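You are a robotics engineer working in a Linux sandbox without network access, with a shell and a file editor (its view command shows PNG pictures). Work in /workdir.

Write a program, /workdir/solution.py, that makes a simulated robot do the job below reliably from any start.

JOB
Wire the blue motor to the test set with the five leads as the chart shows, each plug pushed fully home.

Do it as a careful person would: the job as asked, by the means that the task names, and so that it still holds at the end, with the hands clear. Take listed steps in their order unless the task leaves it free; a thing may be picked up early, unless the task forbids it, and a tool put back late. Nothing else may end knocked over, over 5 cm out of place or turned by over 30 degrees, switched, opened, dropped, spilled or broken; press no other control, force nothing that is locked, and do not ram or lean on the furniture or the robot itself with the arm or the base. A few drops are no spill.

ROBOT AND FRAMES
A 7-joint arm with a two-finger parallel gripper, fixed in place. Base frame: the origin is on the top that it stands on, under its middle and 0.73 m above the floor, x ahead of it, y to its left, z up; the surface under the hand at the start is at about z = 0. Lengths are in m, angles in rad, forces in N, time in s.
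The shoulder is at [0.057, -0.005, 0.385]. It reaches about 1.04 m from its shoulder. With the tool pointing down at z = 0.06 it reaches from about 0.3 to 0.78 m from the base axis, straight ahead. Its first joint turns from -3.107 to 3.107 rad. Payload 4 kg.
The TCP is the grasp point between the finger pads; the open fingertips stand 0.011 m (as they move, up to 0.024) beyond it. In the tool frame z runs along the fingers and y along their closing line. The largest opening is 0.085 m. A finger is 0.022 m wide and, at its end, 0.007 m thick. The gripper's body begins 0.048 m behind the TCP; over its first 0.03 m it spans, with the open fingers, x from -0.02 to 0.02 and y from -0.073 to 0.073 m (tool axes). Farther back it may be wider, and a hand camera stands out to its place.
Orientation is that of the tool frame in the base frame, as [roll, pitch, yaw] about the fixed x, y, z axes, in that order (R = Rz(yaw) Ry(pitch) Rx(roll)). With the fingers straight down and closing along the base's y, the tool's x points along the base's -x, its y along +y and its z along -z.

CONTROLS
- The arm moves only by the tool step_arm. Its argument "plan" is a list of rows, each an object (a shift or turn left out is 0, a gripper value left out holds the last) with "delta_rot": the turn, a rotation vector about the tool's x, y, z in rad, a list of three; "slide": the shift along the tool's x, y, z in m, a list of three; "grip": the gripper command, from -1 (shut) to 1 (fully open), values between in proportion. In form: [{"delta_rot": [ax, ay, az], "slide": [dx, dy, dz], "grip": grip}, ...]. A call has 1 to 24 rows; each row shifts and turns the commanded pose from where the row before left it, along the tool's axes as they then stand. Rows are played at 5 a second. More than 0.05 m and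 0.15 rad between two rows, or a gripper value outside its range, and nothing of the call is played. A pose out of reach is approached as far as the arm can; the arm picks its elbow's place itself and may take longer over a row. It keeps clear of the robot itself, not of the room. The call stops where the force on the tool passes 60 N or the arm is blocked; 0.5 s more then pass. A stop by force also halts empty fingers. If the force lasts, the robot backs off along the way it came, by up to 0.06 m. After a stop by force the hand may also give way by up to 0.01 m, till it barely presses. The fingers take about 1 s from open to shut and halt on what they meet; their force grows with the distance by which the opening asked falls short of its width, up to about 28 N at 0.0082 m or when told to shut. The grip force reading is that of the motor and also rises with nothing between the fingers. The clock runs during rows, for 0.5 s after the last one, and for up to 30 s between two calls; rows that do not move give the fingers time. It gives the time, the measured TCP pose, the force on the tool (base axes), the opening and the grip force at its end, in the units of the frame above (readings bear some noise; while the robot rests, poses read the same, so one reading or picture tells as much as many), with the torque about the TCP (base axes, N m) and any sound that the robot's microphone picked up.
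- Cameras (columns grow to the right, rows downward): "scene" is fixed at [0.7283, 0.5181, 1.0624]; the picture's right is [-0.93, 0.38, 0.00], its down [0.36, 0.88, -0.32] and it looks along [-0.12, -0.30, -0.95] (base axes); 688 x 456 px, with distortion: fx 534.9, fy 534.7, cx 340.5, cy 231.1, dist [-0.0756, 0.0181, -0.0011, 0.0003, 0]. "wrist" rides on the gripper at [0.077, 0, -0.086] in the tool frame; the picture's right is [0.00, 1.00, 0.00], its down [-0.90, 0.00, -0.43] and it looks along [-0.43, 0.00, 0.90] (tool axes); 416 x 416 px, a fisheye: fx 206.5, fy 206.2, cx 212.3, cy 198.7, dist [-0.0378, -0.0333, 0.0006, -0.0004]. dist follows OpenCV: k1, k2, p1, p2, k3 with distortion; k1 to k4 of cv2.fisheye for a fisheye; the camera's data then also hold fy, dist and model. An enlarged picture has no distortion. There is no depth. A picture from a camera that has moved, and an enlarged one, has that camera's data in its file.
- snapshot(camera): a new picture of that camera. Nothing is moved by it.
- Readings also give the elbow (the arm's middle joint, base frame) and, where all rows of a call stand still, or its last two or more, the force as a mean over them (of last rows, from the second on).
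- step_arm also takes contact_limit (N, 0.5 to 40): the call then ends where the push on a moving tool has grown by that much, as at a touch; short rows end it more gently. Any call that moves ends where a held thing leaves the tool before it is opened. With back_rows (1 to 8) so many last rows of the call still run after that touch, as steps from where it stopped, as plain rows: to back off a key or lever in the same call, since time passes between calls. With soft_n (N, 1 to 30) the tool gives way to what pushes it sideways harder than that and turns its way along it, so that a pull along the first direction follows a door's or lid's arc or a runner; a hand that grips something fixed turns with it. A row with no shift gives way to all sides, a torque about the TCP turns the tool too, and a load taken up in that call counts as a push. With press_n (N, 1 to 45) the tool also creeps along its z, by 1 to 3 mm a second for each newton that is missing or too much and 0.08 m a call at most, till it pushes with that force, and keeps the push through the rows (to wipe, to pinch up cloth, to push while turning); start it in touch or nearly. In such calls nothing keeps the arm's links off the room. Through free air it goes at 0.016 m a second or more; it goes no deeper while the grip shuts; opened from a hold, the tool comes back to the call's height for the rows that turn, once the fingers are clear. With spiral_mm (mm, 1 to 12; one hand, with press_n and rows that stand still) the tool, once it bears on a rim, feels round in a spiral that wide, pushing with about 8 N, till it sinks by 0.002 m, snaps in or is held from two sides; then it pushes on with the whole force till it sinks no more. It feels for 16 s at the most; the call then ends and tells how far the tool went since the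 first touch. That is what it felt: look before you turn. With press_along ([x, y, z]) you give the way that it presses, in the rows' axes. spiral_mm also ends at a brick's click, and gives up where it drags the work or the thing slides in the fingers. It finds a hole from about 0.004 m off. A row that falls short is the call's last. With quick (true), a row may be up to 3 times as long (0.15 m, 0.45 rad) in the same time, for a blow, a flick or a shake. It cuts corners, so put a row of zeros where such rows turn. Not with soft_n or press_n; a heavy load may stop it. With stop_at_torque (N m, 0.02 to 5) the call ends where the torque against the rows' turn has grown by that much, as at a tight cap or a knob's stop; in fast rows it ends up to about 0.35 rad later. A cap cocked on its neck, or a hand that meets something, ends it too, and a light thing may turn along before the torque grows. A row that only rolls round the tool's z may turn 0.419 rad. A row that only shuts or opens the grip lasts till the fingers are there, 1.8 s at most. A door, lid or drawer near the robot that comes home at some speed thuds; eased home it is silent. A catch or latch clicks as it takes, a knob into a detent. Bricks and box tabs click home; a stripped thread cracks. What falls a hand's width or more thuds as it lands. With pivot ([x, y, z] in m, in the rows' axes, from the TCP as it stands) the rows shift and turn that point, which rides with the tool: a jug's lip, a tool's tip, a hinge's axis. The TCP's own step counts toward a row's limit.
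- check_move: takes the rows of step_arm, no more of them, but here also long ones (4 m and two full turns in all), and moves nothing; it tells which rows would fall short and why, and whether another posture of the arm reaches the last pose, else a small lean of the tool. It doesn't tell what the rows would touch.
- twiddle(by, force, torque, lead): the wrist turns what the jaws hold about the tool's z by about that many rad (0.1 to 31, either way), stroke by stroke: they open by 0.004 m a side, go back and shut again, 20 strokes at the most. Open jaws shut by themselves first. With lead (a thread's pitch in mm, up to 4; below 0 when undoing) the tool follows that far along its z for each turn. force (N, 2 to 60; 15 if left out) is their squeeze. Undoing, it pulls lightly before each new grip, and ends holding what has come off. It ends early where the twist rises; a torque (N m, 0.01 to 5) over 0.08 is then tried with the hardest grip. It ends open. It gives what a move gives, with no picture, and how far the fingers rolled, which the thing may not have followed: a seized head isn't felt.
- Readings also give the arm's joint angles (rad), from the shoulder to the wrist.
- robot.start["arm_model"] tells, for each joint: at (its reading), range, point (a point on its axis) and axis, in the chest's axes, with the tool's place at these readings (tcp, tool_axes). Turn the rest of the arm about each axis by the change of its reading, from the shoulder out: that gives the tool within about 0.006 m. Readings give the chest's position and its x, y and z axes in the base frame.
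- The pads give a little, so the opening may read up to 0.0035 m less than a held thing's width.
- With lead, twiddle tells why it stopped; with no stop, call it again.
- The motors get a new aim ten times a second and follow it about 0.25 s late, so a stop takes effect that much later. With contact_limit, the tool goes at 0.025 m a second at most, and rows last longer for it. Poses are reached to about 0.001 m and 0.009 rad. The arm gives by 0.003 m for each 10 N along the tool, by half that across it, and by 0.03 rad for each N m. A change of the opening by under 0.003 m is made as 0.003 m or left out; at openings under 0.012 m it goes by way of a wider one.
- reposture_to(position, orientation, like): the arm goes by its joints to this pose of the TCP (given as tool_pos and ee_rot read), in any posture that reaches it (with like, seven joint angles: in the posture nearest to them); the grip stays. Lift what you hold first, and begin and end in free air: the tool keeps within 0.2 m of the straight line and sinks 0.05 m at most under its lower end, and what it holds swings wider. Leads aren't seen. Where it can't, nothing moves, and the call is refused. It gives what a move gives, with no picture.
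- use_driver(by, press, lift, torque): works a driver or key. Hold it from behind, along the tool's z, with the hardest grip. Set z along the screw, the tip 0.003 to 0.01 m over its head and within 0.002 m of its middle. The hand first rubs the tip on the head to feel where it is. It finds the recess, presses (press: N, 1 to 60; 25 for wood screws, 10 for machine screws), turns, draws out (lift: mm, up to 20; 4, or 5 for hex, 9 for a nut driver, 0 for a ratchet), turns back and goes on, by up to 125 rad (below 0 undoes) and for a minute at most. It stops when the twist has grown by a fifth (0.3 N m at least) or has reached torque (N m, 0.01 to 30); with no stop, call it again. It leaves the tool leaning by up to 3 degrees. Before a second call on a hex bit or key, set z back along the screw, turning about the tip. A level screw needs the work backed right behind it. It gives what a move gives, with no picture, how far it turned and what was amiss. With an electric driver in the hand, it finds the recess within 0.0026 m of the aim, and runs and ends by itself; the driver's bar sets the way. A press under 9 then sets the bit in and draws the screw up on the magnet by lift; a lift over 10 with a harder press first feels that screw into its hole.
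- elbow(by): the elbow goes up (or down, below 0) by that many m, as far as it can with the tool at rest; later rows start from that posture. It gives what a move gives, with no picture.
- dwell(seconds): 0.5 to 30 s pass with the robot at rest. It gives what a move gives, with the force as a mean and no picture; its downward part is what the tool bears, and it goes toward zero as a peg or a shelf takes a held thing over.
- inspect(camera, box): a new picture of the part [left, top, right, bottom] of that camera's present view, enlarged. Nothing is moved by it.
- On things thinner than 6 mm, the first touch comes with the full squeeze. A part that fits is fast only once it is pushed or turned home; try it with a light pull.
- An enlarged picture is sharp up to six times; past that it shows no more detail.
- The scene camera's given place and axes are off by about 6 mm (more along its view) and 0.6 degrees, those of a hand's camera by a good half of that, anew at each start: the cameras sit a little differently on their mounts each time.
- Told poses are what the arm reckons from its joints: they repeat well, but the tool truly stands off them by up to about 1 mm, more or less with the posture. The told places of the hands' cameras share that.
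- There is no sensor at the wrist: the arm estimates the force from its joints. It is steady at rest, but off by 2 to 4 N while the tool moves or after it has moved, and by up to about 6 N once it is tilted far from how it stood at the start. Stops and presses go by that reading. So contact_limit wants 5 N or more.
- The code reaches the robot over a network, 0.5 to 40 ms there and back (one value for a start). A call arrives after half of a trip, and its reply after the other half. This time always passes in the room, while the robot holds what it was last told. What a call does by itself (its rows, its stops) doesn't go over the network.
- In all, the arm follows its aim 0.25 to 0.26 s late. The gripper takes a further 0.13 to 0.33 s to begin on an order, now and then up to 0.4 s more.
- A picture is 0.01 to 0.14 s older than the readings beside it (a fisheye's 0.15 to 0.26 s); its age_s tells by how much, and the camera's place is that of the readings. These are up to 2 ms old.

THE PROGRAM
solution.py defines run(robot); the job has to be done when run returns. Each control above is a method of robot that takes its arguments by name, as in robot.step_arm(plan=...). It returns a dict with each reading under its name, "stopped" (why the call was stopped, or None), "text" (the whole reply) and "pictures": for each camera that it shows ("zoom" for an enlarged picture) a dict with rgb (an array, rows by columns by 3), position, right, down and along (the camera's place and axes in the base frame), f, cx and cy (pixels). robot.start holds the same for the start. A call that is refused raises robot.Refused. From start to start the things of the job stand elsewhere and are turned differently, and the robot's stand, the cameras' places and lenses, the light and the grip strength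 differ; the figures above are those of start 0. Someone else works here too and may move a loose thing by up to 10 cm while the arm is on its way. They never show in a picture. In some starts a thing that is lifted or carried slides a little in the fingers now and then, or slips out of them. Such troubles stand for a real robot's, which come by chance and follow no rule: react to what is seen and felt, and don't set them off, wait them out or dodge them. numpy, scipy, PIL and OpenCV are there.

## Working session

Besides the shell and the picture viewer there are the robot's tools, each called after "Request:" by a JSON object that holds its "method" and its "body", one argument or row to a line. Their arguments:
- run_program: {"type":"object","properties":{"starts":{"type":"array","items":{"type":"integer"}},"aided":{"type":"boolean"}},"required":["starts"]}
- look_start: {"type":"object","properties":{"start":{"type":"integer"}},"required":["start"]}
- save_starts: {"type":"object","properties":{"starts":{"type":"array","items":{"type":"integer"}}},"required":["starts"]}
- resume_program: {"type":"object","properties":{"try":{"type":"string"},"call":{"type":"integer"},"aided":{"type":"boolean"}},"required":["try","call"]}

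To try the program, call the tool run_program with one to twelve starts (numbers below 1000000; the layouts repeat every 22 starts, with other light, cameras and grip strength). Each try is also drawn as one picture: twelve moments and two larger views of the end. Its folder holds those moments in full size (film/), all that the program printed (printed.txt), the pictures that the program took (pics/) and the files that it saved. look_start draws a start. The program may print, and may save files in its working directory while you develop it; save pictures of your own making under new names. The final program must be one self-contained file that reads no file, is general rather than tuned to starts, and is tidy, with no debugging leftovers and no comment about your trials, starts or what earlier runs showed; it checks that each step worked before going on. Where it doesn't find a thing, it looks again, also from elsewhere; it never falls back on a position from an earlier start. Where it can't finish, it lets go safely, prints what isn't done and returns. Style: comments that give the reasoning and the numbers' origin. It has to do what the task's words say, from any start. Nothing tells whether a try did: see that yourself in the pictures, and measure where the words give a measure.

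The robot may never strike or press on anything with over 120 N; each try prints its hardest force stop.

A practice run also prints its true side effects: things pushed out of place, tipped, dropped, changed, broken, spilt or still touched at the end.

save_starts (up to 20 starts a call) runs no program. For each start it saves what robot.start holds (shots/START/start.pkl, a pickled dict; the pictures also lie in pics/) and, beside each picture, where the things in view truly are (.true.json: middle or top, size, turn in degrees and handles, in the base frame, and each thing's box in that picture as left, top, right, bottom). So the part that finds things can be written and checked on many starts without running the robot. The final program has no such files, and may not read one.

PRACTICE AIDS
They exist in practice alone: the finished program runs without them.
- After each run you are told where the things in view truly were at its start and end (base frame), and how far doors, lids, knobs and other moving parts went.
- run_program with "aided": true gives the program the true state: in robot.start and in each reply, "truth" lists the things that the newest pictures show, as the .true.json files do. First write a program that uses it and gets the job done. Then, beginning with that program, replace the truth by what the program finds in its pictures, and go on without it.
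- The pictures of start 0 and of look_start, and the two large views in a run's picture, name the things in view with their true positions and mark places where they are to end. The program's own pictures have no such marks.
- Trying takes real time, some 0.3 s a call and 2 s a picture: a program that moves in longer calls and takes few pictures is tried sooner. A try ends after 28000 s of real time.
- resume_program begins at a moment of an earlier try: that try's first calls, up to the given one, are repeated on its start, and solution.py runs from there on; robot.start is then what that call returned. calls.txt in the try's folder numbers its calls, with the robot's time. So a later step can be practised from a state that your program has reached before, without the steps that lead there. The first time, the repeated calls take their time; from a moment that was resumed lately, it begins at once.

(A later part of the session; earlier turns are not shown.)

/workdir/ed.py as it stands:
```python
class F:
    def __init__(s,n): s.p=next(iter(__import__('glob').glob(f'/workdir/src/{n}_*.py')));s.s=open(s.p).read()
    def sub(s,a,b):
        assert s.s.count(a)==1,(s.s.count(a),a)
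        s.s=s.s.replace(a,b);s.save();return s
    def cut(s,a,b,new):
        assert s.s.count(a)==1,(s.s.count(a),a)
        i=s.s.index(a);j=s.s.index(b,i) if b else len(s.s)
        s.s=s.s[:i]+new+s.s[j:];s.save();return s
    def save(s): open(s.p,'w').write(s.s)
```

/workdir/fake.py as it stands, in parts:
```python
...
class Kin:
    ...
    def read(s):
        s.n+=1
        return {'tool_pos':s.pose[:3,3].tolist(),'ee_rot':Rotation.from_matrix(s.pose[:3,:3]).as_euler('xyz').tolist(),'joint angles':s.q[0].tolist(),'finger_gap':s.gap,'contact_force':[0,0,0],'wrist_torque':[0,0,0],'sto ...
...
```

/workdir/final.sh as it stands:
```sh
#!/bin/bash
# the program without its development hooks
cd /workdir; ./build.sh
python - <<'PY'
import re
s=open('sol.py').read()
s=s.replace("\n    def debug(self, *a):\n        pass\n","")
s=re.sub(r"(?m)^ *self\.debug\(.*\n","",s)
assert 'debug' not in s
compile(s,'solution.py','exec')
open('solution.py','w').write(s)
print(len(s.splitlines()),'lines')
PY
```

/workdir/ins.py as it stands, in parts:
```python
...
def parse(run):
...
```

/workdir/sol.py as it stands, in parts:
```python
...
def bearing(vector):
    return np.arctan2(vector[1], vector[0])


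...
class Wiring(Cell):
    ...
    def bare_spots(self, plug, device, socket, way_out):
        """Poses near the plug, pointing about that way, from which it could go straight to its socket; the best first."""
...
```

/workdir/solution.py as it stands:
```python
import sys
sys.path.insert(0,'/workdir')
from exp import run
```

```bash
cd /workdir; python - <<'E'
from ed import F
f=F('e')
f.sub('''    def bare_spots(self, plug, device, socket, way_out):
        """Poses near the plug, pointing about that way, from which it could go straight to its socket; the best first."""
''','''    def bare_spots(self, plug, device, socket):
        """Poses near the plug from which it could go straight to its socket, the best first."""
        way_out = bearing(self.bench[:3, 0]) + (np.pi if device is self.motor else 0)
''')
f.sub('''        way_out = bearing(self.bench[:3, 0]) + (np.pi if device is self.motor else 0)
        spots = list(itertools.islice(self.bare_spots(plug, device, socket, way_out), 4))
''','''        spots = list(itertools.islice(self.bare_spots(plug, device, socket), 4))
''')
E
./final.sh; python - <<'E'
import ast,re,collections
s=open('/workdir/solution.py').read();t=ast.parse(s)
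names=collections.Counter(re.findall(r'[A-Za-z_]\w*',s))
for n in ast.walk(t):
    if isinstance(n,(ast.FunctionDef,ast.ClassDef)) and names[n.name]<2: print('unused def',n.name)
    if isinstance(n,ast.FunctionDef):
        st=[x.id for x in ast.walk(n) if isinstance(x,ast.Name) and isinstance(x.ctx,ast.Store)]+[a.arg for a in n.args.args]
        ld={x.id for x in ast.walk(n) if isinstance(x,ast.Name) and isinstance(x.ctx,ast.Load)}
        u=[x for x in st if x not in ld and x not in('_','self')]
        if u: print(n.name,u)
for n in t.body:
    if isinstance(n,ast.Assign):
        for x in ast.walk(n.targets[0]):
            if isinstance(x,ast.Name) and names[x.id]<2: print('unused',x.id)
print(max(map(len,s.splitlines())),sum(len(l)>130 for l in s.splitlines()))
E
python -m pyflakes solution.py 2>&1 | head; sed -n '/def enter/,/def hauls/p' solution.py; sed -n 76,215p src/b_see.py
```

```text
2068 lines
142 3
python3.13: No module named pyflakes
    def enter(self, device, seat, run_up):
        """Put the pin into the hole, and tell whether it went in; `seat` is the tool's pose with the plug home."""
        arm, sweep = self.arm, self.sweep(device, seat, run_up)
        if not arm.attempt([shifted(sweep[0], UP * 0.004)], step=0.005, contact_limit=15):
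            return False
        arm.attempt(sweep, step=0.005, contact_limit=8)
        # The hole takes a pin from 0.0015 m off, and the camera is least sure along its view, which
        # runs along v.  The pin hops from place to place, since dragging it would swing the plug.
        for u, v in ((0, 0), (0, 0.002), (0, -0.002), (0.0018, 0), (-0.0018, 0), (0, 0.004), (0, -0.004)):
            over = shifted(seat, device.pose[:3, :3] @ (u, v, PIN + 0.002))
            arm.settle_at(over)
            # The pin slides in for 0.009 m against 6 N at most, so more force means it is on the rim.
            arm.attempt([shifted(over, -UP * 0.01)], step=0.002, contact_limit=10)
            depth = PIN + seat[2, 3] - arm.pose[2, 3]
            if depth > 0.003:
                return True
            arm.attempt([raised_to(arm.pose, over[2, 3])], step=0.004)
        return False

    def push_home(self):
        """Push the entered plug till its catch snaps, and tell whether it did."""
        arm, start = self.arm, self.arm.pose
        # The catch takes about 18 N, and the outstretched arm gives by up to 0.015 m under 30 N.
        arm.attempt([shifted(start, -UP * 0.032)], step=0.002, contact_limit=28)
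        # In giving, the arm also presses sideways, which can wedge the pin.  Small circles free it.
        for radius, force in ((0.001, 25), (0.0018, 28), (0.0012, 33)):
            if "snap" in arm.sounds or arm.pose[2, 3] < start[2, 3] - 0.014:
                break
            circle = [shifted(arm.pose, radius * np.array([np.cos(part), np.sin(part), 0])) for part in rad(np.arange(0, 360, 45))]
            arm.play(arm.rows([arm.pose] + circle + [arm.pose]), press_n=force, press_along=(start[:3, :3].T @ -UP).tolist())
        return "snap" in arm.sounds

    def bottoms(self):
        """Press the snapped plug onto the panel, and tell whether it feels hard there."""
        arm = self.arm
        # At a stop the hand gives way, and can draw the plug back by 0.002 m.  So the last push
        # has no stop, and is eased off before the fingers open.
        for force in (20, 4):
            before = arm.pose
            arm.play([{}] * 3, press_n=force, press_along=(before[:3, :3].T @ -UP).tolist())
        # That lets it rise by 0.0004 m at most, but on a pinched cable by 0.0007 m or more.
        return arm.pose[2, 3] - before[2, 3] < 0.00055

    def draw_out(self, seat):
        """Draw the pin straight out; never so hard that the device, of 50 N, comes along."""
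        arm = self.arm
        arm.attempt([shifted(arm.pose, UP * 0.002)], step=0.002)
        drawn = arm.attempt([raised_to(arm.pose, seat[2, 3] + PIN + 0.012)], step=0.003, contact_limit=30)
        return drawn and arm.gap > 0.011

    def leave_in(self, colour, device, socket):
        self.arm.open_to(0.022)
        self.trail, device.wired[socket] = [], colour
        self.arm.attempt([self.arm.pose @ BACK_OFF], step=0.02)

    def back_up(self, device, seat):
        """Go to where the plug comes down for another attempt, and return the run-up from there."""
        # At the motor, the plug's own cable can carry a tall arch back and drop it behind the pin.
        # That slips off if the plug goes higher, and comes down behind the terminal box.
        run_up, height = (0.07, HIGH + 0.03) if device is self.motor else (RUN_UP, OVER)
        over = raised_to(self.sweep(device, seat, run_up)[0], seat[2, 3] + OVER)
        self.arm.move([raised_to(pose, seat[2, 3] + height) for pose in (self.arm.pose, over)] + [over], step=0.02)
        return run_up

    def wire(self, colour, device, socket, meant, lean, carry):
        """Take the plug in the hand to its socket and push it home; `meant` is its pose in the hand."""
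        arm, run_up, leaning = self.arm, RUN_UP, frame(rotation=hand_rotation(lean, 0))
        self.carry(carry)
        for attempt in range(3):
            if attempt:
                run_up = self.back_up(device, device.socket(socket) @ leaning @ inverse(meant))
            arm.rest()
            self.remeasure(device, socket)
            held, fit, picture = self.held_pose(meant)
            if not attempt and is_draped(picture, arm.pose @ held, colour):
                continue
            # The hand makes up for the plug's swing, so that the pin goes in upright.
            seat = device.socket(socket) @ leaning @ inverse(held)
            # A plug with all its rims in sight fits by 4 or more.
            if fit < 2.5 or apart(meant, held)[1] > rad(15) or hand_clearance(self.obstacles(), [seat], 0.013).min() < -0.001:
                raise Trouble("the plug has slid in the fingers")
            arm.sounds = ""
            # If it feels soft time after time, it is the device that gives.
            is_home = self.enter(device, seat, run_up) and self.push_home() and (self.bottoms() or attempt == 2)
            if is_home or not self.draw_out(seat):
                self.leave_in(colour, device, socket)
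                if not is_home:     # either its catch holds it after all, or it has slipped out of the fingers
                    self.check_sockets(device)
                return
        arm.move([raised_to(arm.pose, carry[-1][2, 3]), carry[-1]], step=0.02)
        device.may_have_moved = True
        raise Trouble("the plug doesn't go home")

    def hauls(self, device, socket):
PAINT = {"red": (190, 50, 45), "black": (45, 45, 45), "yellow": (220, 190, 45),
         "blue": (50, 90, 180), "green": (60, 140, 70)}


def panel_sketch(device, pitch):
    """A drawing of a panel from above, with the grid of plane_grid."""
    is_motor = device.name == "motor"
    u, v = plane_grid(frame(), *((0.058, 0.046) if is_motor else (0.114, 0.064)), pitch)[..., :2].transpose(2, 0, 1)

    def patch(u0, v0, half_u, half_v):
        return (np.abs(u - u0) < half_u) & (np.abs(v - v0) < half_v)

    sketch = np.zeros(u.shape + (3,), np.float32)
    if is_motor:
        sketch[:] = (45, 85, 135)
        sketch[patch(0, 0, 0.055, 0.043)] = 60
    else:
        sketch[:] = 200
        for side in (-1, 1):        # the two meters: a dark frame round a light dial
            sketch[patch(side * 0.079, -0.032, 0.028, 0.025)] = 50
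            sketch[patch(side * 0.079, -0.036, 0.025, 0.017)] = 205
    for colour, (set_socket, motor_socket) in CHART.items():
        u0, v0 = device.sockets[motor_socket if is_motor else set_socket]
        sketch[np.hypot(u - u0, v - v0) < RING_RADIUS] = 160 if is_motor else PAINT[colour]
    return cv2.GaussianBlur(sketch, (0, 0), 0.8)


def match_panel(picture, device, centre, reach, yaws):
    """The panel's likeliest pose within `reach` of `centre`, and the correlation there."""
    pitch = 0.003
    sketch = panel_sketch(device, pitch)
    half = reach + 0.13
    top = cv2.GaussianBlur(picture.sample(plane_grid(frame((*centre[:2], device.height)), half, half, pitch / 2)),
                           (0, 0), 1.0)
    size = 2 * round(half / pitch) + 1
    best = (-1.0, None)
    for yaw in yaws:
        axes = 2 * turn(UP * yaw)[:2, :2]
        to_top = np.c_[axes, (len(top) - 1) / 2 - axes @ np.full(2, (size - 1) / 2)]
        turned = cv2.warpAffine(top, to_top, (size, size), flags=cv2.INTER_LINEAR | cv2.WARP_INVERSE_MAP,
                                borderValue=(128, 128, 128))
        # A faint chequer keeps the correlation finite where the picture is blank.
        turned[::2, ::2] += 8
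        _, score, _, corner = cv2.minMaxLoc(cv2.matchTemplate(turned, sketch, cv2.TM_CCOEFF_NORMED))
        if score > best[0]:
            middle = (np.array(corner) + (np.array(sketch.shape[1::-1]) - size) / 2) * pitch
            best = (score, flat_frame(*centre[:2], device.height, yaw) @ frame((*middle, 0)))
    return best


def ring_rays(picture, socket, reach):
    """Camera rays to the outer edge of the socket ring within `reach` of a pose, or None."""
    pitch = 0.0004
    if not picture.shows(socket[:3, 3]):
        return None
    grid = plane_grid(socket, reach + 0.011, reach + 0.011, pitch)
    # Square roots even out the contrast between lit and shaded parts.
    tones = np.sqrt(picture.rgb)
    top = cv2.GaussianBlur(picture.sample(grid, tones), (0, 0), 1.0)
    du, dv = cv2.Sobel(top, cv2.CV_32F, 1, 0), cv2.Sobel(top, cv2.CV_32F, 0, 1)
    # Each place votes with the slope across a circle round it; the sum is taken with
    # its sign, as a ring differs from the panel in the same way all round.
    span = 2 * round(reach / pitch) + 1
    around = np.linspace(0, 2 * np.pi, 48, endpoint=False)
    spokes = np.c_[np.cos(around), np.sin(around)]
    votes = np.zeros((span, span, 3), np.float32)
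    for spoke in spokes:
        column, row = np.round((len(top) - span) / 2 + spoke * RING_RADIUS / pitch).astype(int)
        window = np.s_[row:row + span, column:column + span]
        votes += np.clip(spoke[0] * du[window] + spoke[1] * dv[window], -5, 5)
    row, column = np.unravel_index(np.linalg.norm(votes, axis=2).argmax(), (span, span))
    contrast = votes[row, column] / (np.linalg.norm(votes[row, column]) + 1e-6)
    middle = (np.array([column, row]) - (span - 1) / 2) * pitch

    radii = RING_RADIUS + np.linspace(-0.002, 0.002, 41)
    local = middle + spokes[:, None] * radii[:, None]
    points = apply(socket, np.dstack([local, np.zeros(local.shape[:2])]))
    profile = picture.sample(points) @ contrast
    slope = np.gradient(cv2.GaussianBlur(profile, (0, 1), 2.5), axis=1)
    peak = slope[:, 3:-3].argmax(1) + 3
    before, at, after = (slope[np.arange(len(peak)), peak + k] for k in (-1, 0, 1))
    radius = radii[peak] + 1e-4 * np.clip((after - before) / (2 * (2 * at - before - after) + 1e-6), -1, 1)
    edge = middle + spokes * radius[:, None]
    clear = (at > max(0.5, 0.3 * np.median(at))) & picture.shows(points[:, -1])
    keep = clear
    for tolerance in (0.001, 0.0005, 0.0003):       # shed what doesn't lie on one circle
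        if keep.sum() < 26:
            return None
        basis = np.c_[spokes, np.ones(len(spokes))]
        keep = clear & (np.abs(basis @ np.linalg.lstsq(basis[keep], radius[keep], rcond=None)[0] - radius) < tolerance)
    if keep.sum() < 26 or abs(np.mean(radius[keep]) - RING_RADIUS) > 0.0009:
        return None
    return picture.rays(picture.project(apply(socket, np.c_[edge[keep], np.zeros(keep.sum())])))


def find_rings(picture, device, names, reach):
    rings = {name: ring_rays(picture, device.socket(name), reach) for name in names}
    return {name: rays for name, rays in rings.items() if rays is not None}


def ring_misfit(camera, panel, sockets, rings):
    return np.concatenate([np.linalg.norm(meet_plane(camera, rays, panel) - sockets[name], axis=1) - RING_RADIUS
                           for name, rays in rings.items()])


def fit_panel(picture, device, rings, slack):
    """The panel pose that puts the rings where they are seen, and the misfit that is left.

    `slack` is how far it may be from the known one: three shifts, three turns.
    """
    def misfit(change):
        return ring_misfit(picture.pose, device.pose @ nudge(change * slack), device.sockets, rings)

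    # Edge points are good to 0.0001 m, but neighbours share their errors.
    fit = least_squares(lambda change: np.r_[misfit(change) / 0.0003, change], np.zeros(6), loss="soft_l1")
    return device.pose @ nudge(fit.x * slack), np.sqrt(np.mean(misfit(fit.x) ** 2))


def calibrate(sightings):
    """The camera's mount and the devices' poses that explain all (picture, device, rings)."""
    devices = list(dict.fromkeys(device for _, device, _ in sightings))
    # Scales of the unknowns: the mount is told to about 0.0035 m and 0.006 rad; a device
    # stands on the bench, or with one side on a cable; told tool poses are good to 0.0005 m.
    mount_scale = np.r_[[0.0035] * 3, [0.006] * 3]
    device_scale = np.array([0.02, 0.02, 0.002, 0.005, 0.01, 0.1])
    view_scale = np.r_[[0.0004] * 3, [0.001] * 3]

    def unpack(x):
        x = x.reshape(-1, 6)
        poses = {device: flat_frame(*device.pose[:2, 3], device.height, bearing(device.pose[:3, 0]))
                 @ nudge(row * device_scale) for device, row in zip(devices, x[1:])}
        return nudge(x[0] * mount_scale), poses, x[1 + len(devices):]

    def misfit(x):
        mount, poses, views = unpack(x)
        return np.concatenate([
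            ring_misfit(picture.told @ mount @ nudge(view * view_scale), poses[device], device.sockets, rings) / 0.0003
            for (picture, device, rings), view in zip(sightings, views)] + [x])

    return unpack(least_squares(misfit, np.zeros(6 * (1 + len(devices) + len(sightings)))).x)[:2]
```

```bash
cd /workdir; cp solution.py final_v3.py; rm -rf src_ctx17; cp -r src src_ctx17; grep -c debug solution.py; grep -n "open(\|import " solution.py
```

```text
0
9:import contextlib
10:import functools
11:import itertools
13:import cv2
14:import numpy as np
15:from scipy.optimize import least_squares
16:from scipy.spatial.transform import Rotation
```

Request:
{"method": "run_program", "body": {
  "starts": [122,123,124,125,126,127,128,129,130,131,132,133]
}}

```text
start 122: the program ran to its end; ended at 1085 s after 764 calls; force stops 0; side effects: none; picture: runs/068_start122/film.png
truly, at the start (base frame, m): red test lead middle [0.547, 0.364, 0.002]; red plug middle [0.856, 0.377, 0.006], turned 64.0 degrees; red plug middle [0.237, 0.359, 0.006], turned 57.0 degrees; black test lead middle [0.581, 0.316, 0.003]; black plug middle [0.884, 0.331, 0.006], turned -87.0 degrees; black plug middle [0.278, 0.295, 0.006], turned -71.0 degrees; yellow test lead middle [0.495, 0.436, 0.002]; yellow plug middle [0.804, 0.435, 0.006], turned 63.0 degrees; yellow plug middle [0.185, 0.436, 0.006], turned 55.0 degrees; blue test lead middle [0.459, 0.297, 0.003]; blue plug middle [0.768, 0.322, 0.006], turned -78.0 degrees; blue plug middle [0.15, 0.271, 0.006], turned 87.0 degrees; green test lead middle [0.46, 0.384, 0.002]; green plug middle [0.767, 0.417, 0.006], turned 77.0 degrees; green plug middle [0.15, 0.379, 0.006], turned 65.0 degrees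; blue motor middle [0.369, 0.185, 0.069], turned 167.0 degrees
truly, at the end (base frame, m): red test lead middle [0.53, 0.266, 0.12]; red plug middle [0.717, 0.222, 0.081], turned 98.0 degrees; red plug middle [0.402, 0.16, 0.149], turned -58.0 degrees; black test lead middle [0.5, 0.28, 0.103]; black plug middle [0.677, 0.216, 0.081], turned 98.0 degrees; black plug middle [0.355, 0.208, 0.149], turned -74.0 degrees; yellow test lead middle [0.492, 0.278, 0.097]; yellow plug middle [0.638, 0.21, 0.081], turned 98.0 degrees; yellow plug middle [0.392, 0.199, 0.149], turned -73.0 degrees; blue test lead middle [0.463, 0.271, 0.109]; blue plug middle [0.598, 0.205, 0.081], turned 97.0 degrees; blue plug middle [0.365, 0.169, 0.149], turned -89.0 degrees; green test lead middle [0.419, 0.143, 0.097]; green plug middle [0.558, 0.199, 0.081], turned 98.0 degrees; green plug middle [0.328, 0.177, 0.149], turned -73.0 degrees; motor test set middle [0.643, 0.173, 0.035], turned -172.0 degrees

start 123: the program ran to its end; ended at 1733 s after 1257 calls; force stops 0; side effects: none; picture: runs/068_start123/film.png
truly, at the start (base frame, m): red test lead middle [0.47, 0.303, 0.003]; red plug middle [0.779, 0.307, 0.006], turned -80.0 degrees; red plug middle [0.16, 0.306, 0.006], turned 84.0 degrees; black test lead middle [0.55, 0.184, 0.002]; black plug middle [0.852, 0.115, 0.006], turned -104.0 degrees; black plug middle [0.248, 0.25, 0.011], turned -62.0 degrees; yellow test lead middle [0.593, 0.362, 0.002]; yellow plug middle [0.902, 0.351, 0.006], turned 61.0 degrees; yellow plug middle [0.283, 0.372, 0.006], turned 49.0 degrees; blue test lead middle [0.428, 0.27, 0.003]; blue plug middle [0.733, 0.26, 0.006], turned 102.0 degrees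; blue plug middle [0.127, 0.27, 0.006], turned 94.0 degrees; green test lead middle [0.435, 0.295, 0.002]; green plug middle [0.738, 0.341, 0.006], turned 64.0 degrees; green plug middle [0.137, 0.221, 0.006], turned 69.0 degrees; blue motor middle [0.326, 0.154, 0.069], turned -179.0 degrees
truly, at the end (base frame, m): red test lead middle [0.515, 0.226, 0.103]; red plug middle [0.698, 0.174, 0.081], turned 89.0 degrees; red plug middle [0.364, 0.138, 0.149], turned -89.0 degrees; black test lead middle [0.469, 0.231, 0.102]; black plug middle [0.658, 0.175, 0.081], turned 88.0 degrees; black plug middle [0.306, 0.172, 0.149], turned -74.0 degrees; yellow test lead middle [0.477, 0.244, 0.1]; yellow plug middle [0.618, 0.176, 0.081], turned 90.0 degrees; yellow plug middle [0.344, 0.173, 0.149], turned -119.0 degrees; blue test lead middle [0.435, 0.23, 0.101]; blue plug middle [0.578, 0.177, 0.081], turned 88.0 degrees; blue plug middle [0.326, 0.137, 0.149], turned -88.0 degrees; green test lead middle [0.394, 0.23, 0.09]; green plug middle [0.538, 0.177, 0.081], turned 89.0 degrees; green plug middle [0.288, 0.136, 0.149], turned -73.0 degrees; motor test set middle [0.617, 0.138, 0.035], turned 179.0 degrees

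start 124: the program ran to its end; ended at 2371 s after 1558 calls; force stops 0; side effects: te red lead a on the floor; te red lead b on the floor; picture: runs/068_start124/film.png
truly, at the start (base frame, m): red test lead middle [0.528, 0.314, 0.002]; red plug middle [0.838, 0.322, 0.006], turned 52.0 degrees; red plug middle [0.219, 0.307, 0.006], turned 22.0 degrees; black test lead middle [0.508, 0.242, 0.002]; black plug middle [0.817, 0.234, 0.006], turned 60.0 degrees; black plug middle [0.199, 0.249, 0.006], turned 69.0 degrees; yellow test lead middle [0.482, 0.379, 0.002]; yellow plug middle [0.792, 0.387, 0.006], turned 64.0 degrees; yellow plug middle [0.173, 0.369, 0.006], turned 59.0 degrees; blue test lead middle [0.375, 0.285, 0.002]; blue plug middle [0.684, 0.274, 0.006], turned 56.0 degrees; blue plug middle [0.066, 0.294, 0.006], turned 76.0 degrees; green test lead middle [0.411, 0.336, 0.002]; green plug middle [0.72, 0.345, 0.006], turned 78.0 degrees; green plug middle [0.102, 0.325, 0.006], turned 80.0 degrees; blue motor middle [0.316, 0.148, 0.069], turned 176.0 degrees
truly, at the end (base frame, m): red test lead middle [0.252, 0.391, -0.72]; black test lead middle [0.45, 0.227, 0.107]; black plug middle [0.299, 0.168, 0.149], turned 100.0 degrees; black plug middle [0.638, 0.158, 0.081], turned -102.0 degrees; yellow test lead middle [0.449, 0.241, 0.102]; yellow plug middle [0.599, 0.167, 0.081], turned 78.0 degrees; yellow plug middle [0.336, 0.166, 0.149], turned -78.0 degrees; blue test lead middle [0.407, 0.104, 0.103]; blue plug middle [0.56, 0.175, 0.081], turned 79.0 degrees; blue plug middle [0.315, 0.131, 0.149], turned -79.0 degrees; green test lead middle [0.372, 0.24, 0.104]; green plug middle [0.521, 0.184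, 0.081], turned 77.0 degrees; green plug middle [0.277, 0.134, 0.149], turned -64.0 degrees; motor test set middle [0.591, 0.13, 0.035], turned 168.0 degrees; blue motor middle [0.316, 0.148, 0.069], turned 176.0 degrees; wiring chart middle [0.724, -0.137, 0.133], turned 179.0 degrees
Not done: red lead to L of the test set
Not done: red lead to U1 of the motor

start 125: the program ran to its end; ended at 1052 s after 747 calls; force stops 0; side effects: none; picture: runs/068_start125/film.png
truly, at the start (base frame, m): red test lead middle [0.605, 0.305, 0.002]; red plug middle [0.914, 0.29, 0.006], turned 55.0 degrees; red plug middle [0.295, 0.32, 0.006], turned 44.0 degrees; black test lead middle [0.512, 0.173, 0.002]; black plug middle [0.813, 0.231, 0.006], turned 92.0 degrees; black plug middle [0.212, 0.106, 0.006], turned 102.0 degrees; yellow test lead middle [0.498, 0.389, 0.002]; yellow plug middle [0.808, 0.39, 0.006], turned 63.0 degrees; yellow plug middle [0.189, 0.388, 0.006], turned 58.0 degrees; blue test lead middle [0.448, 0.287, 0.002]; blue plug middle [0.755, 0.262, 0.006], turned -30.0 degrees; blue plug middle [0.139, 0.288, 0.006], turned 78.0 degrees; green test lead middle [0.489, 0.344, 0.002]; green plug middle [0.798, 0.344, 0.006], turned 77.0 degrees; green plug middle [0.179, 0.343, 0.006], turned 78.0 degrees; blue motor middle [0.384, 0.135, 0.069], turned -178.0 degrees
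truly, at the end (base frame, m): red test lead middle [0.565, 0.218, 0.122]; red plug middle [0.748, 0.158, 0.081], turned 94.0 degrees; red plug middle [0.422, 0.121, 0.149], turned -71.0 degrees; black test lead middle [0.523, 0.217, 0.108]; black plug middle [0.708, 0.156, 0.081], turned 94.0 degrees; black plug middle [0.362, 0.153, 0.149], turned -86.0 degrees; yellow test lead middle [0.518, 0.235, 0.104]; yellow plug middle [0.669, 0.154, 0.081], turned 93.0 degrees; yellow plug middle [0.4, 0.156, 0.149], turned -86.0 degrees; blue test lead middle [0.473, 0.095, 0.094]; blue plug middle [0.629, 0.152, 0.081], turned 93.0 degrees; blue plug middle [0.384, 0.119, 0.149], turned -70.0 degrees; green test lead middle [0.455, 0.093, 0.097]; green plug middle [0.589, 0.149, 0.081], turned 93.0 degrees; green plug middle [0.346, 0.116, 0.149], turned -85.0 degrees; motor test set middle [0.671, 0.116, 0.035], turned -177.0 degrees

start 126: the program ran to its end; ended at 917 s after 646 calls; force stops 0; side effects: none; picture: runs/068_start126/film.png
truly, at the start (base frame, m): red test lead middle [0.542, 0.293, 0.002]; red plug middle [0.85, 0.27, 0.006], turned 48.0 degrees; red plug middle [0.233, 0.315, 0.007], turned -90.0 degrees; black test lead middle [0.47, 0.244, 0.002]; black plug middle [0.78, 0.244, 0.006], turned 61.0 degrees; black plug middle [0.161, 0.244, 0.006], turned 75.0 degrees; yellow test lead middle [0.507, 0.352, 0.002]; yellow plug middle [0.815, 0.337, 0.006], turned 74.0 degrees; yellow plug middle [0.198, 0.367, 0.006], turned -52.0 degrees; blue test lead middle [0.384, 0.268, 0.002]; blue plug middle [0.693, 0.265, 0.006], turned 59.0 degrees; blue plug middle [0.074, 0.269, 0.006], turned 75.0 degrees;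 green test lead middle [0.43, 0.344, 0.004]; green plug middle [0.725, 0.385, 0.006], turned -88.0 degrees; green plug middle [0.13, 0.335, 0.006], turned -87.0 degrees; blue motor middle [0.333, 0.128, 0.069], turned 172.0 degrees
truly, at the end (base frame, m): red test lead middle [0.497, 0.215, 0.127]; red plug middle [0.693, 0.168, 0.081], turned 107.0 degrees; red plug middle [0.369, 0.106, 0.149], turned -69.0 degrees; black test lead middle [0.457, 0.214, 0.116]; black plug middle [0.655, 0.155, 0.081], turned 108.0 degrees; black plug middle [0.317, 0.15, 0.149], turned -24.0 degrees; yellow test lead middle [0.487, 0.218, 0.095]; yellow plug middle [0.617, 0.143, 0.081], turned 107.0 degrees; yellow plug middle [0.355, 0.144, 0.149], turned -82.0 degrees; blue test lead middle [0.425, 0.075, 0.101]; blue plug middle [0.579, 0.13, 0.081], turned 107.0 degrees; blue plug middle [0.331, 0.111, 0.149], turned -82.0 degrees; green test lead middle [0.413, 0.175, 0.185]; green plug middle [0.541, 0.118, 0.081], turned 123.0 degrees; green plug middle [0.293, 0.116, 0.149], turned -23.0 degrees; motor test set middle [0.629, 0.107, 0.035], turned -162.0 degrees

start 127: the program ran to its end; ended at 2150 s after 1408 calls; force stops 0; side effects: none; picture: runs/068_start127/film.png
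truly, at the start (base frame, m): red test lead middle [0.568, 0.309, 0.003]; red plug middle [0.874, 0.357, 0.006], turned 0.0 degrees; red plug middle [0.263, 0.258, 0.007], turned -170.0 degrees; black test lead middle [0.581, 0.351, 0.002]; black plug middle [0.888, 0.393, 0.006], turned 69.0 degrees; black plug middle [0.275, 0.308, 0.006], turned 78.0 degrees; yellow test lead middle [0.448, 0.431, 0.002]; yellow plug middle [0.757, 0.435, 0.006], turned 63.0 degrees; yellow plug middle [0.138, 0.427, 0.006], turned 58.0 degrees; blue test lead middle [0.366, 0.279, 0.003]; blue plug middle [0.671, 0.269, 0.006], turned 83.0 degrees; blue plug middle [0.059, 0.278, 0.006], turned 7.0 degrees; green test lead middle [0.442, 0.267, 0.002]; green plug middle [0.746, 0.308, 0.006], turned 86.0 degrees; green plug middle [0.137, 0.231, 0.006], turned 72.0 degrees; blue motor middle [0.324, 0.161, 0.069], turned -174.0 degrees
truly, at the end (base frame, m): red test lead middle [0.48, 0.24, 0.121]; red plug middle [0.364, 0.148, 0.149], turned -8.0 degrees; red plug middle [0.686, 0.207, 0.081], turned 97.0 degrees; black test lead middle [0.466, 0.25, 0.092]; black plug middle [0.646, 0.202, 0.081], turned 98.0 degrees; black plug middle [0.303, 0.177, 0.149], turned -114.0 degrees; yellow test lead middle [0.447, 0.259, 0.097]; yellow plug middle [0.606, 0.197, 0.081], turned 97.0 degrees; yellow plug middle [0.341, 0.182, 0.149], turned -53.0 degrees; blue test lead middle [0.417, 0.243, 0.096]; blue plug middle [0.567, 0.192, 0.081], turned 142.0 degrees; blue plug middle [0.326, 0.144, 0.149], turned -68.0 degrees; green test lead middle [0.389, 0.237, 0.094]; green plug middle [0.527, 0.187, 0.081], turned 96.0 degrees; green plug middle [0.288, 0.14, 0.149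], turned -141.0 degrees; motor test set middle [0.611, 0.159, 0.035], turned -173.0 degrees

start 128: the program ran to its end; ended at 952 s after 674 calls; force stops 0; side effects: none; picture: runs/068_start128/film.png
truly, at the start (base frame, m): red test lead middle [0.549, 0.34, 0.003]; red plug middle [0.855, 0.327, 0.006], turned 95.0 degrees; red plug middle [0.24, 0.346, 0.006], turned -15.0 degrees; black test lead middle [0.573, 0.278, 0.002]; black plug middle [0.882, 0.293, 0.006], turned 64.0 degrees; black plug middle [0.264, 0.263, 0.006], turned 73.0 degrees; yellow test lead middle [0.501, 0.429, 0.002]; yellow plug middle [0.81, 0.429, 0.006], turned 63.0 degrees; yellow plug middle [0.191, 0.428, 0.006], turned 58.0 degrees; blue test lead middle [0.553, 0.337, 0.002]; blue plug middle [0.858, 0.366, 0.006], turned -77.0 degrees; blue plug middle [0.247, 0.318, 0.006], turned 92.0 degrees; green test lead middle [0.435, 0.37, 0.002]; green plug middle [0.744, 0.387, 0.006], turned 79.0 degrees; green plug middle [0.127, 0.352, 0.006], turned 81.0 degrees; wiring chart middle [0.695, -0.088, 0.133], turned -175.0 degrees
truly, at the end (base frame, m): red test lead middle [0.523, 0.256, 0.126]; red plug middle [0.722, 0.227, 0.081], turned 95.0 degrees; red plug middle [0.409, 0.138, 0.149], turned -98.0 degrees; black test lead middle [0.491, 0.263, 0.117]; black plug middle [0.683, 0.223, 0.081], turned 95.0 degrees; black plug middle [0.357, 0.181, 0.149], turned -69.0 degrees; yellow test lead middle [0.497, 0.278, 0.104]; yellow plug middle [0.643, 0.219, 0.081], turned 95.0 degrees; yellow plug middle [0.395, 0.176, 0.149], turned -83.0 degrees; blue test lead middle [0.488, 0.261, 0.104]; blue plug middle [0.603, 0.215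, 0.081], turned 96.0 degrees; blue plug middle [0.371, 0.143, 0.149], turned -129.0 degrees; green test lead middle [0.432, 0.128, 0.102]; green plug middle [0.563, 0.21, 0.081], turned 96.0 degrees; green plug middle [0.333, 0.148, 0.149], turned -68.0 degrees; motor test set middle [0.647, 0.181, 0.035], turned -174.0 degrees

start 129: the program ran to its end; ended at 968 s after 656 calls; force stops 0; side effects: none; picture: runs/068_start129/film.png
truly, at the start (base frame, m): red test lead middle [0.576, 0.4, 0.002]; red plug middle [0.886, 0.403, 0.006], turned 50.0 degrees; red plug middle [0.267, 0.397, 0.006], turned 39.0 degrees; black test lead middle [0.557, 0.348, 0.002]; black plug middle [0.864, 0.368, 0.006], turned 99.0 degrees; black plug middle [0.251, 0.337, 0.006], turned 91.0 degrees; yellow test lead middle [0.543, 0.488, 0.003]; yellow plug middle [0.85, 0.464, 0.006], turned 86.0 degrees; yellow plug middle [0.236, 0.475, 0.006], turned -81.0 degrees; blue test lead middle [0.397, 0.328, 0.003]; blue plug middle [0.701, 0.37, 0.006], turned -107.0 degrees; blue plug middle [0.094, 0.273, 0.006], turned 149.0 degrees; green test lead middle [0.462, 0.455, 0.002]; green plug middle [0.762, 0.485, 0.006], turned 72.0 degrees; green plug middle [0.159, 0.426, 0.006], turned 97.0 degrees; blue motor middle [0.384, 0.226, 0.069], turned 175.0 degrees
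truly, at the end (base frame, m): red test lead middle [0.542, 0.307, 0.111]; red plug middle [0.73, 0.266, 0.081], turned 87.0 degrees; red plug middle [0.42, 0.206, 0.149], turned -65.0 degrees; black test lead middle [0.512, 0.283, 0.135]; black plug middle [0.69, 0.268, 0.081], turned 87.0 degrees; black plug middle [0.367, 0.247, 0.149], turned -82.0 degrees; yellow test lead middle [0.519, 0.284, 0.132]; yellow plug middle [0.65, 0.27, 0.081], turned 87.0 degrees; yellow plug middle [0.404, 0.244, 0.149], turned -83.0 degrees; blue test lead middle [0.486, 0.307, 0.1]; blue plug middle [0.61, 0.272, 0.081], turned -2.0 degrees; blue plug middle [0.382, 0.21, 0.149], turned -50.0 degrees; green test lead middle [0.427, 0.307, 0.094]; green plug middle [0.57, 0.273, 0.081], turned 87.0 degrees; green plug middle [0.344, 0.213, 0.149], turned -65.0 degrees; motor test set middle [0.649, 0.232, 0.035], turned 177.0 degrees

start 130: the program ran to its end; ended at 834 s after 602 calls; force stops 0; side effects: none; picture: runs/068_start130/film.png
truly, at the start (base frame, m): red test lead middle [0.538, 0.395, 0.002]; red plug middle [0.847, 0.388, 0.006], turned 48.0 degrees; red plug middle [0.229, 0.403, 0.006], turned 38.0 degrees; black test lead middle [0.476, 0.339, 0.002]; black plug middle [0.785, 0.345, 0.006], turned 62.0 degrees; black plug middle [0.166, 0.332, 0.006], turned 72.0 degrees; yellow test lead middle [0.528, 0.44, 0.004]; yellow plug middle [0.834, 0.427, 0.006], turned 83.0 degrees; yellow plug middle [0.222, 0.473, 0.007], turned 172.0 degrees; blue test lead middle [0.386, 0.363, 0.002]; blue plug middle [0.696, 0.372, 0.006], turned 60.0 degrees; blue plug middle [0.077, 0.352, 0.006], turned 78.0 degrees; green test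 lead middle [0.419, 0.457, 0.002]; green plug middle [0.723, 0.453, 0.006], turned 29.0 degrees; green plug middle [0.112, 0.454, 0.006], turned 90.0 degrees; blue motor middle [0.334, 0.22, 0.069], turned 172.0 degrees
truly, at the end (base frame, m): red test lead middle [0.487, 0.312, 0.122]; red plug middle [0.68, 0.273, 0.081], turned 96.0 degrees; red plug middle [0.369, 0.198, 0.149], turned -53.0 degrees; black test lead middle [0.455, 0.326, 0.112]; black plug middle [0.64, 0.269, 0.081], turned 96.0 degrees; black plug middle [0.318, 0.242, 0.149], turned -68.0 degrees; yellow test lead middle [0.484, 0.336, 0.112]; yellow plug middle [0.6, 0.265, 0.081], turned 96.0 degrees; yellow plug middle [0.355, 0.237, 0.149], turned -68.0 degrees; blue test lead middle [0.441, 0.165, 0.116]; blue plug middle [0.561, 0.262, 0.081], turned 96.0 degrees; blue plug middle [0.331, 0.204, 0.149], turned -54.0 degrees; green test lead middle [0.395, 0.176, 0.096]; green plug middle [0.521, 0.258, 0.081], turned 96.0 degrees; green plug middle [0.294, 0.209, 0.149], turned -53.0 degrees; motor test set middle [0.604, 0.228, 0.035], turned -174.0 degrees

start 131: the program ran to its end; ended at 1011 s after 711 calls; force stops 0; side effects: none; picture: runs/068_start131/film.png
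truly, at the start (base frame, m): red test lead middle [0.549, 0.322, 0.002]; red plug middle [0.858, 0.328, 0.006], turned 51.0 degrees; red plug middle [0.239, 0.316, 0.006], turned 40.0 degrees; black test lead middle [0.561, 0.233, 0.002]; black plug middle [0.87, 0.232, 0.006], turned -63.0 degrees; black plug middle [0.253, 0.237, 0.006], turned 84.0 degrees; yellow test lead middle [0.474, 0.39, 0.002]; yellow plug middle [0.783, 0.393, 0.006], turned 63.0 degrees; yellow plug middle [0.164, 0.387, 0.006], turned 58.0 degrees; blue test lead middle [0.472, 0.221, 0.003]; blue plug middle [0.772, 0.286, 0.006], turned -77.0 degrees; blue plug middle [0.168, 0.173, 0.006], turned 90.0 degrees; green test lead middle [0.474, 0.332, 0.002]; green plug middle [0.783, 0.338, 0.006], turned 78.0 degrees; green plug middle [0.164, 0.326, 0.006], turned 80.0 degrees; blue motor middle [0.384, 0.113, 0.069], turned 166.0 degrees
truly, at the end (base frame, m): red test lead middle [0.535, 0.217, 0.132]; red plug middle [0.725, 0.187, 0.081], turned 91.0 degrees; red plug middle [0.417, 0.088, 0.149], turned -59.0 degrees; black test lead middle [0.507, 0.232, 0.1]; black plug middle [0.685, 0.186, 0.081], turned 91.0 degrees; black plug middle [0.37, 0.136, 0.149], turned -89.0 degrees; yellow test lead middle [0.492, 0.228, 0.097]; yellow plug middle [0.645, 0.185, 0.081], turned 91.0 degrees; yellow plug middle [0.407, 0.127, 0.149], turned -73.0 degrees; blue test lead middle [0.458, 0.216, 0.111]; blue plug middle [0.605, 0.184, 0.081], turned 91.0 degrees; blue plug middle [0.38, 0.097, 0.149], turned -103.0 degrees; green test lead middle [0.447, 0.223, 0.112]; green plug middle [0.565, 0.183, 0.081], turned 92.0 degrees; green plug middle [0.343, 0.106, 0.149],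 turned -59.0 degrees; motor test set middle [0.646, 0.147, 0.035], turned -179.0 degrees

start 132: the program ran to its end; ended at 871 s after 618 calls; force stops 0; side effects: none; picture: runs/068_start132/film.png
truly, at the start (base frame, m): red test lead middle [0.563, 0.268, 0.002]; red plug middle [0.873, 0.281, 0.006], turned 30.0 degrees; red plug middle [0.254, 0.255, 0.006], turned 52.0 degrees; black test lead middle [0.631, 0.202, 0.003]; black plug middle [0.939, 0.188, 0.006], turned 84.0 degrees; black plug middle [0.326, 0.225, 0.006], turned -75.0 degrees; yellow test lead middle [0.492, 0.32, 0.002]; yellow plug middle [0.801, 0.315, 0.006], turned 62.0 degrees; yellow plug middle [0.182, 0.325, 0.006], turned 51.0 degrees; blue test lead middle [0.461, 0.215, 0.002]; blue plug middle [0.765, 0.227, 0.006], turned 109.0 degrees; blue plug middle [0.155, 0.202, 0.006], turned 93.0 degrees; green test lead middle [0.488, 0.289, 0.002]; green plug middle [0.796, 0.298, 0.006], turned 91.0 degrees; green plug middle [0.179, 0.295, 0.006], turned 80.0 degrees; blue motor middle [0.384, 0.061, 0.069], turned 164.0 degrees
truly, at the end (base frame, m): red test lead middle [0.542, 0.151, 0.128]; red plug middle [0.74, 0.116, 0.081], turned 83.0 degrees; red plug middle [0.416, 0.035, 0.149], turned -61.0 degrees; black test lead middle [0.533, 0.167, 0.105]; black plug middle [0.701, 0.11, 0.081], turned 98.0 degrees; black plug middle [0.372, 0.085, 0.149], turned -137.0 degrees; yellow test lead middle [0.538, 0.173, 0.105]; yellow plug middle [0.661, 0.104, 0.081], turned 99.0 degrees; yellow plug middle [0.408, 0.074, 0.149], turned -107.0 degrees; blue test lead middle [0.487, 0.021, 0.099]; blue plug middle [0.621, 0.098, 0.081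], turned 98.0 degrees; blue plug middle [0.379, 0.045, 0.149], turned -107.0 degrees; green test lead middle [0.485, 0.001, 0.184]; green plug middle [0.582, 0.092, 0.081], turned 99.0 degrees; green plug middle [0.343, 0.056, 0.149], turned -62.0 degrees; motor test set middle [0.667, 0.066, 0.035], turned -172.0 degrees

start 133: the program ran to its end; ended at 873 s after 605 calls; force stops 0; side effects: none; picture: runs/068_start133/film.png
truly, at the start (base frame, m): red test lead middle [0.685, -0.085, 0.002]; red plug middle [0.914, -0.293, 0.006], turned 7.0 degrees; red plug middle [0.456, 0.123, 0.006], turned -3.0 degrees; black test lead middle [0.599, -0.115, 0.002]; black plug middle [0.812, -0.339, 0.006], turned 15.0 degrees; black plug middle [0.385, 0.109, 0.006], turned 24.0 degrees; yellow test lead middle [0.672, -0.003, 0.002]; yellow plug middle [0.894, -0.217, 0.006], turned 19.0 degrees; yellow plug middle [0.448, 0.212, 0.006], turned 14.0 degrees; blue test lead middle [0.544, -0.002, 0.002]; blue plug middle [0.758, -0.226, 0.006], turned 12.0 degrees; blue plug middle [0.329, 0.221, 0.006], turned 30.0 degrees; green test lead middle [0.592, 0.03, 0.002]; green plug middle [0.817, -0.183, 0.006], turned 33.0 degrees; green plug middle [0.367, 0.242, 0.006], turned 35.0 degrees; blue motor middle [0.403, -0.075, 0.069], turned 155.0 degrees
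truly, at the end (base frame, m): red test lead middle [0.597, -0.127, 0.128]; red plug middle [0.669, -0.299, 0.081], turned 43.0 degrees; red plug middle [0.43, -0.106, 0.149], turned -114.0 degrees; black test lead middle [0.554, -0.095, 0.116]; black plug middle [0.642, -0.269, 0.081], turned 43.0 degrees; black plug middle [0.394, -0.05, 0.149], turned -115.0 degrees; yellow test lead middle [0.566, -0.082, 0.105]; yellow plug middle [0.615, -0.24, 0.081], turned 42.0 degrees; yellow plug middle [0.428, -0.066, 0.149], turned -115.0 degrees; blue test lead middle [0.44, -0.174, 0.114]; blue plug middle [0.588, -0.21, 0.081], turned 43.0 degrees; blue plug middle [0.396, -0.09, 0.149], turned -100.0 degrees; green test lead middle [0.495, -0.041, 0.114]; green plug middle [0.561, -0.18, 0.081], turned 43.0 degrees; green plug middle [0.361, -0.074, 0.149], turned -99.0 degrees; motor test set middle [0.587, -0.265, 0.035], turned 132.0 degrees
```

```bash
cd /workdir; cmp solution.py final_v3.py && echo same; wc solution.py; ls runs | tail -15; ls runs/068_start124; ls runs/068_start124/pics | wc -l; cat runs/068_start124/printed.txt | tail -30
```

```text
same
  2068  13957 111237 solution.py
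065_start8
066_start52
067_start52
068_start122
068_start123
068_start124
068_start125
068_start126
068_start127
068_start128
068_start129
068_start130
068_start131
068_start132
068_start133
calls.txt
film
film.png
pics
printed.txt
solution.py
338
Not done: red lead to L of the test set
Not done: red lead to U1 of the motor
```

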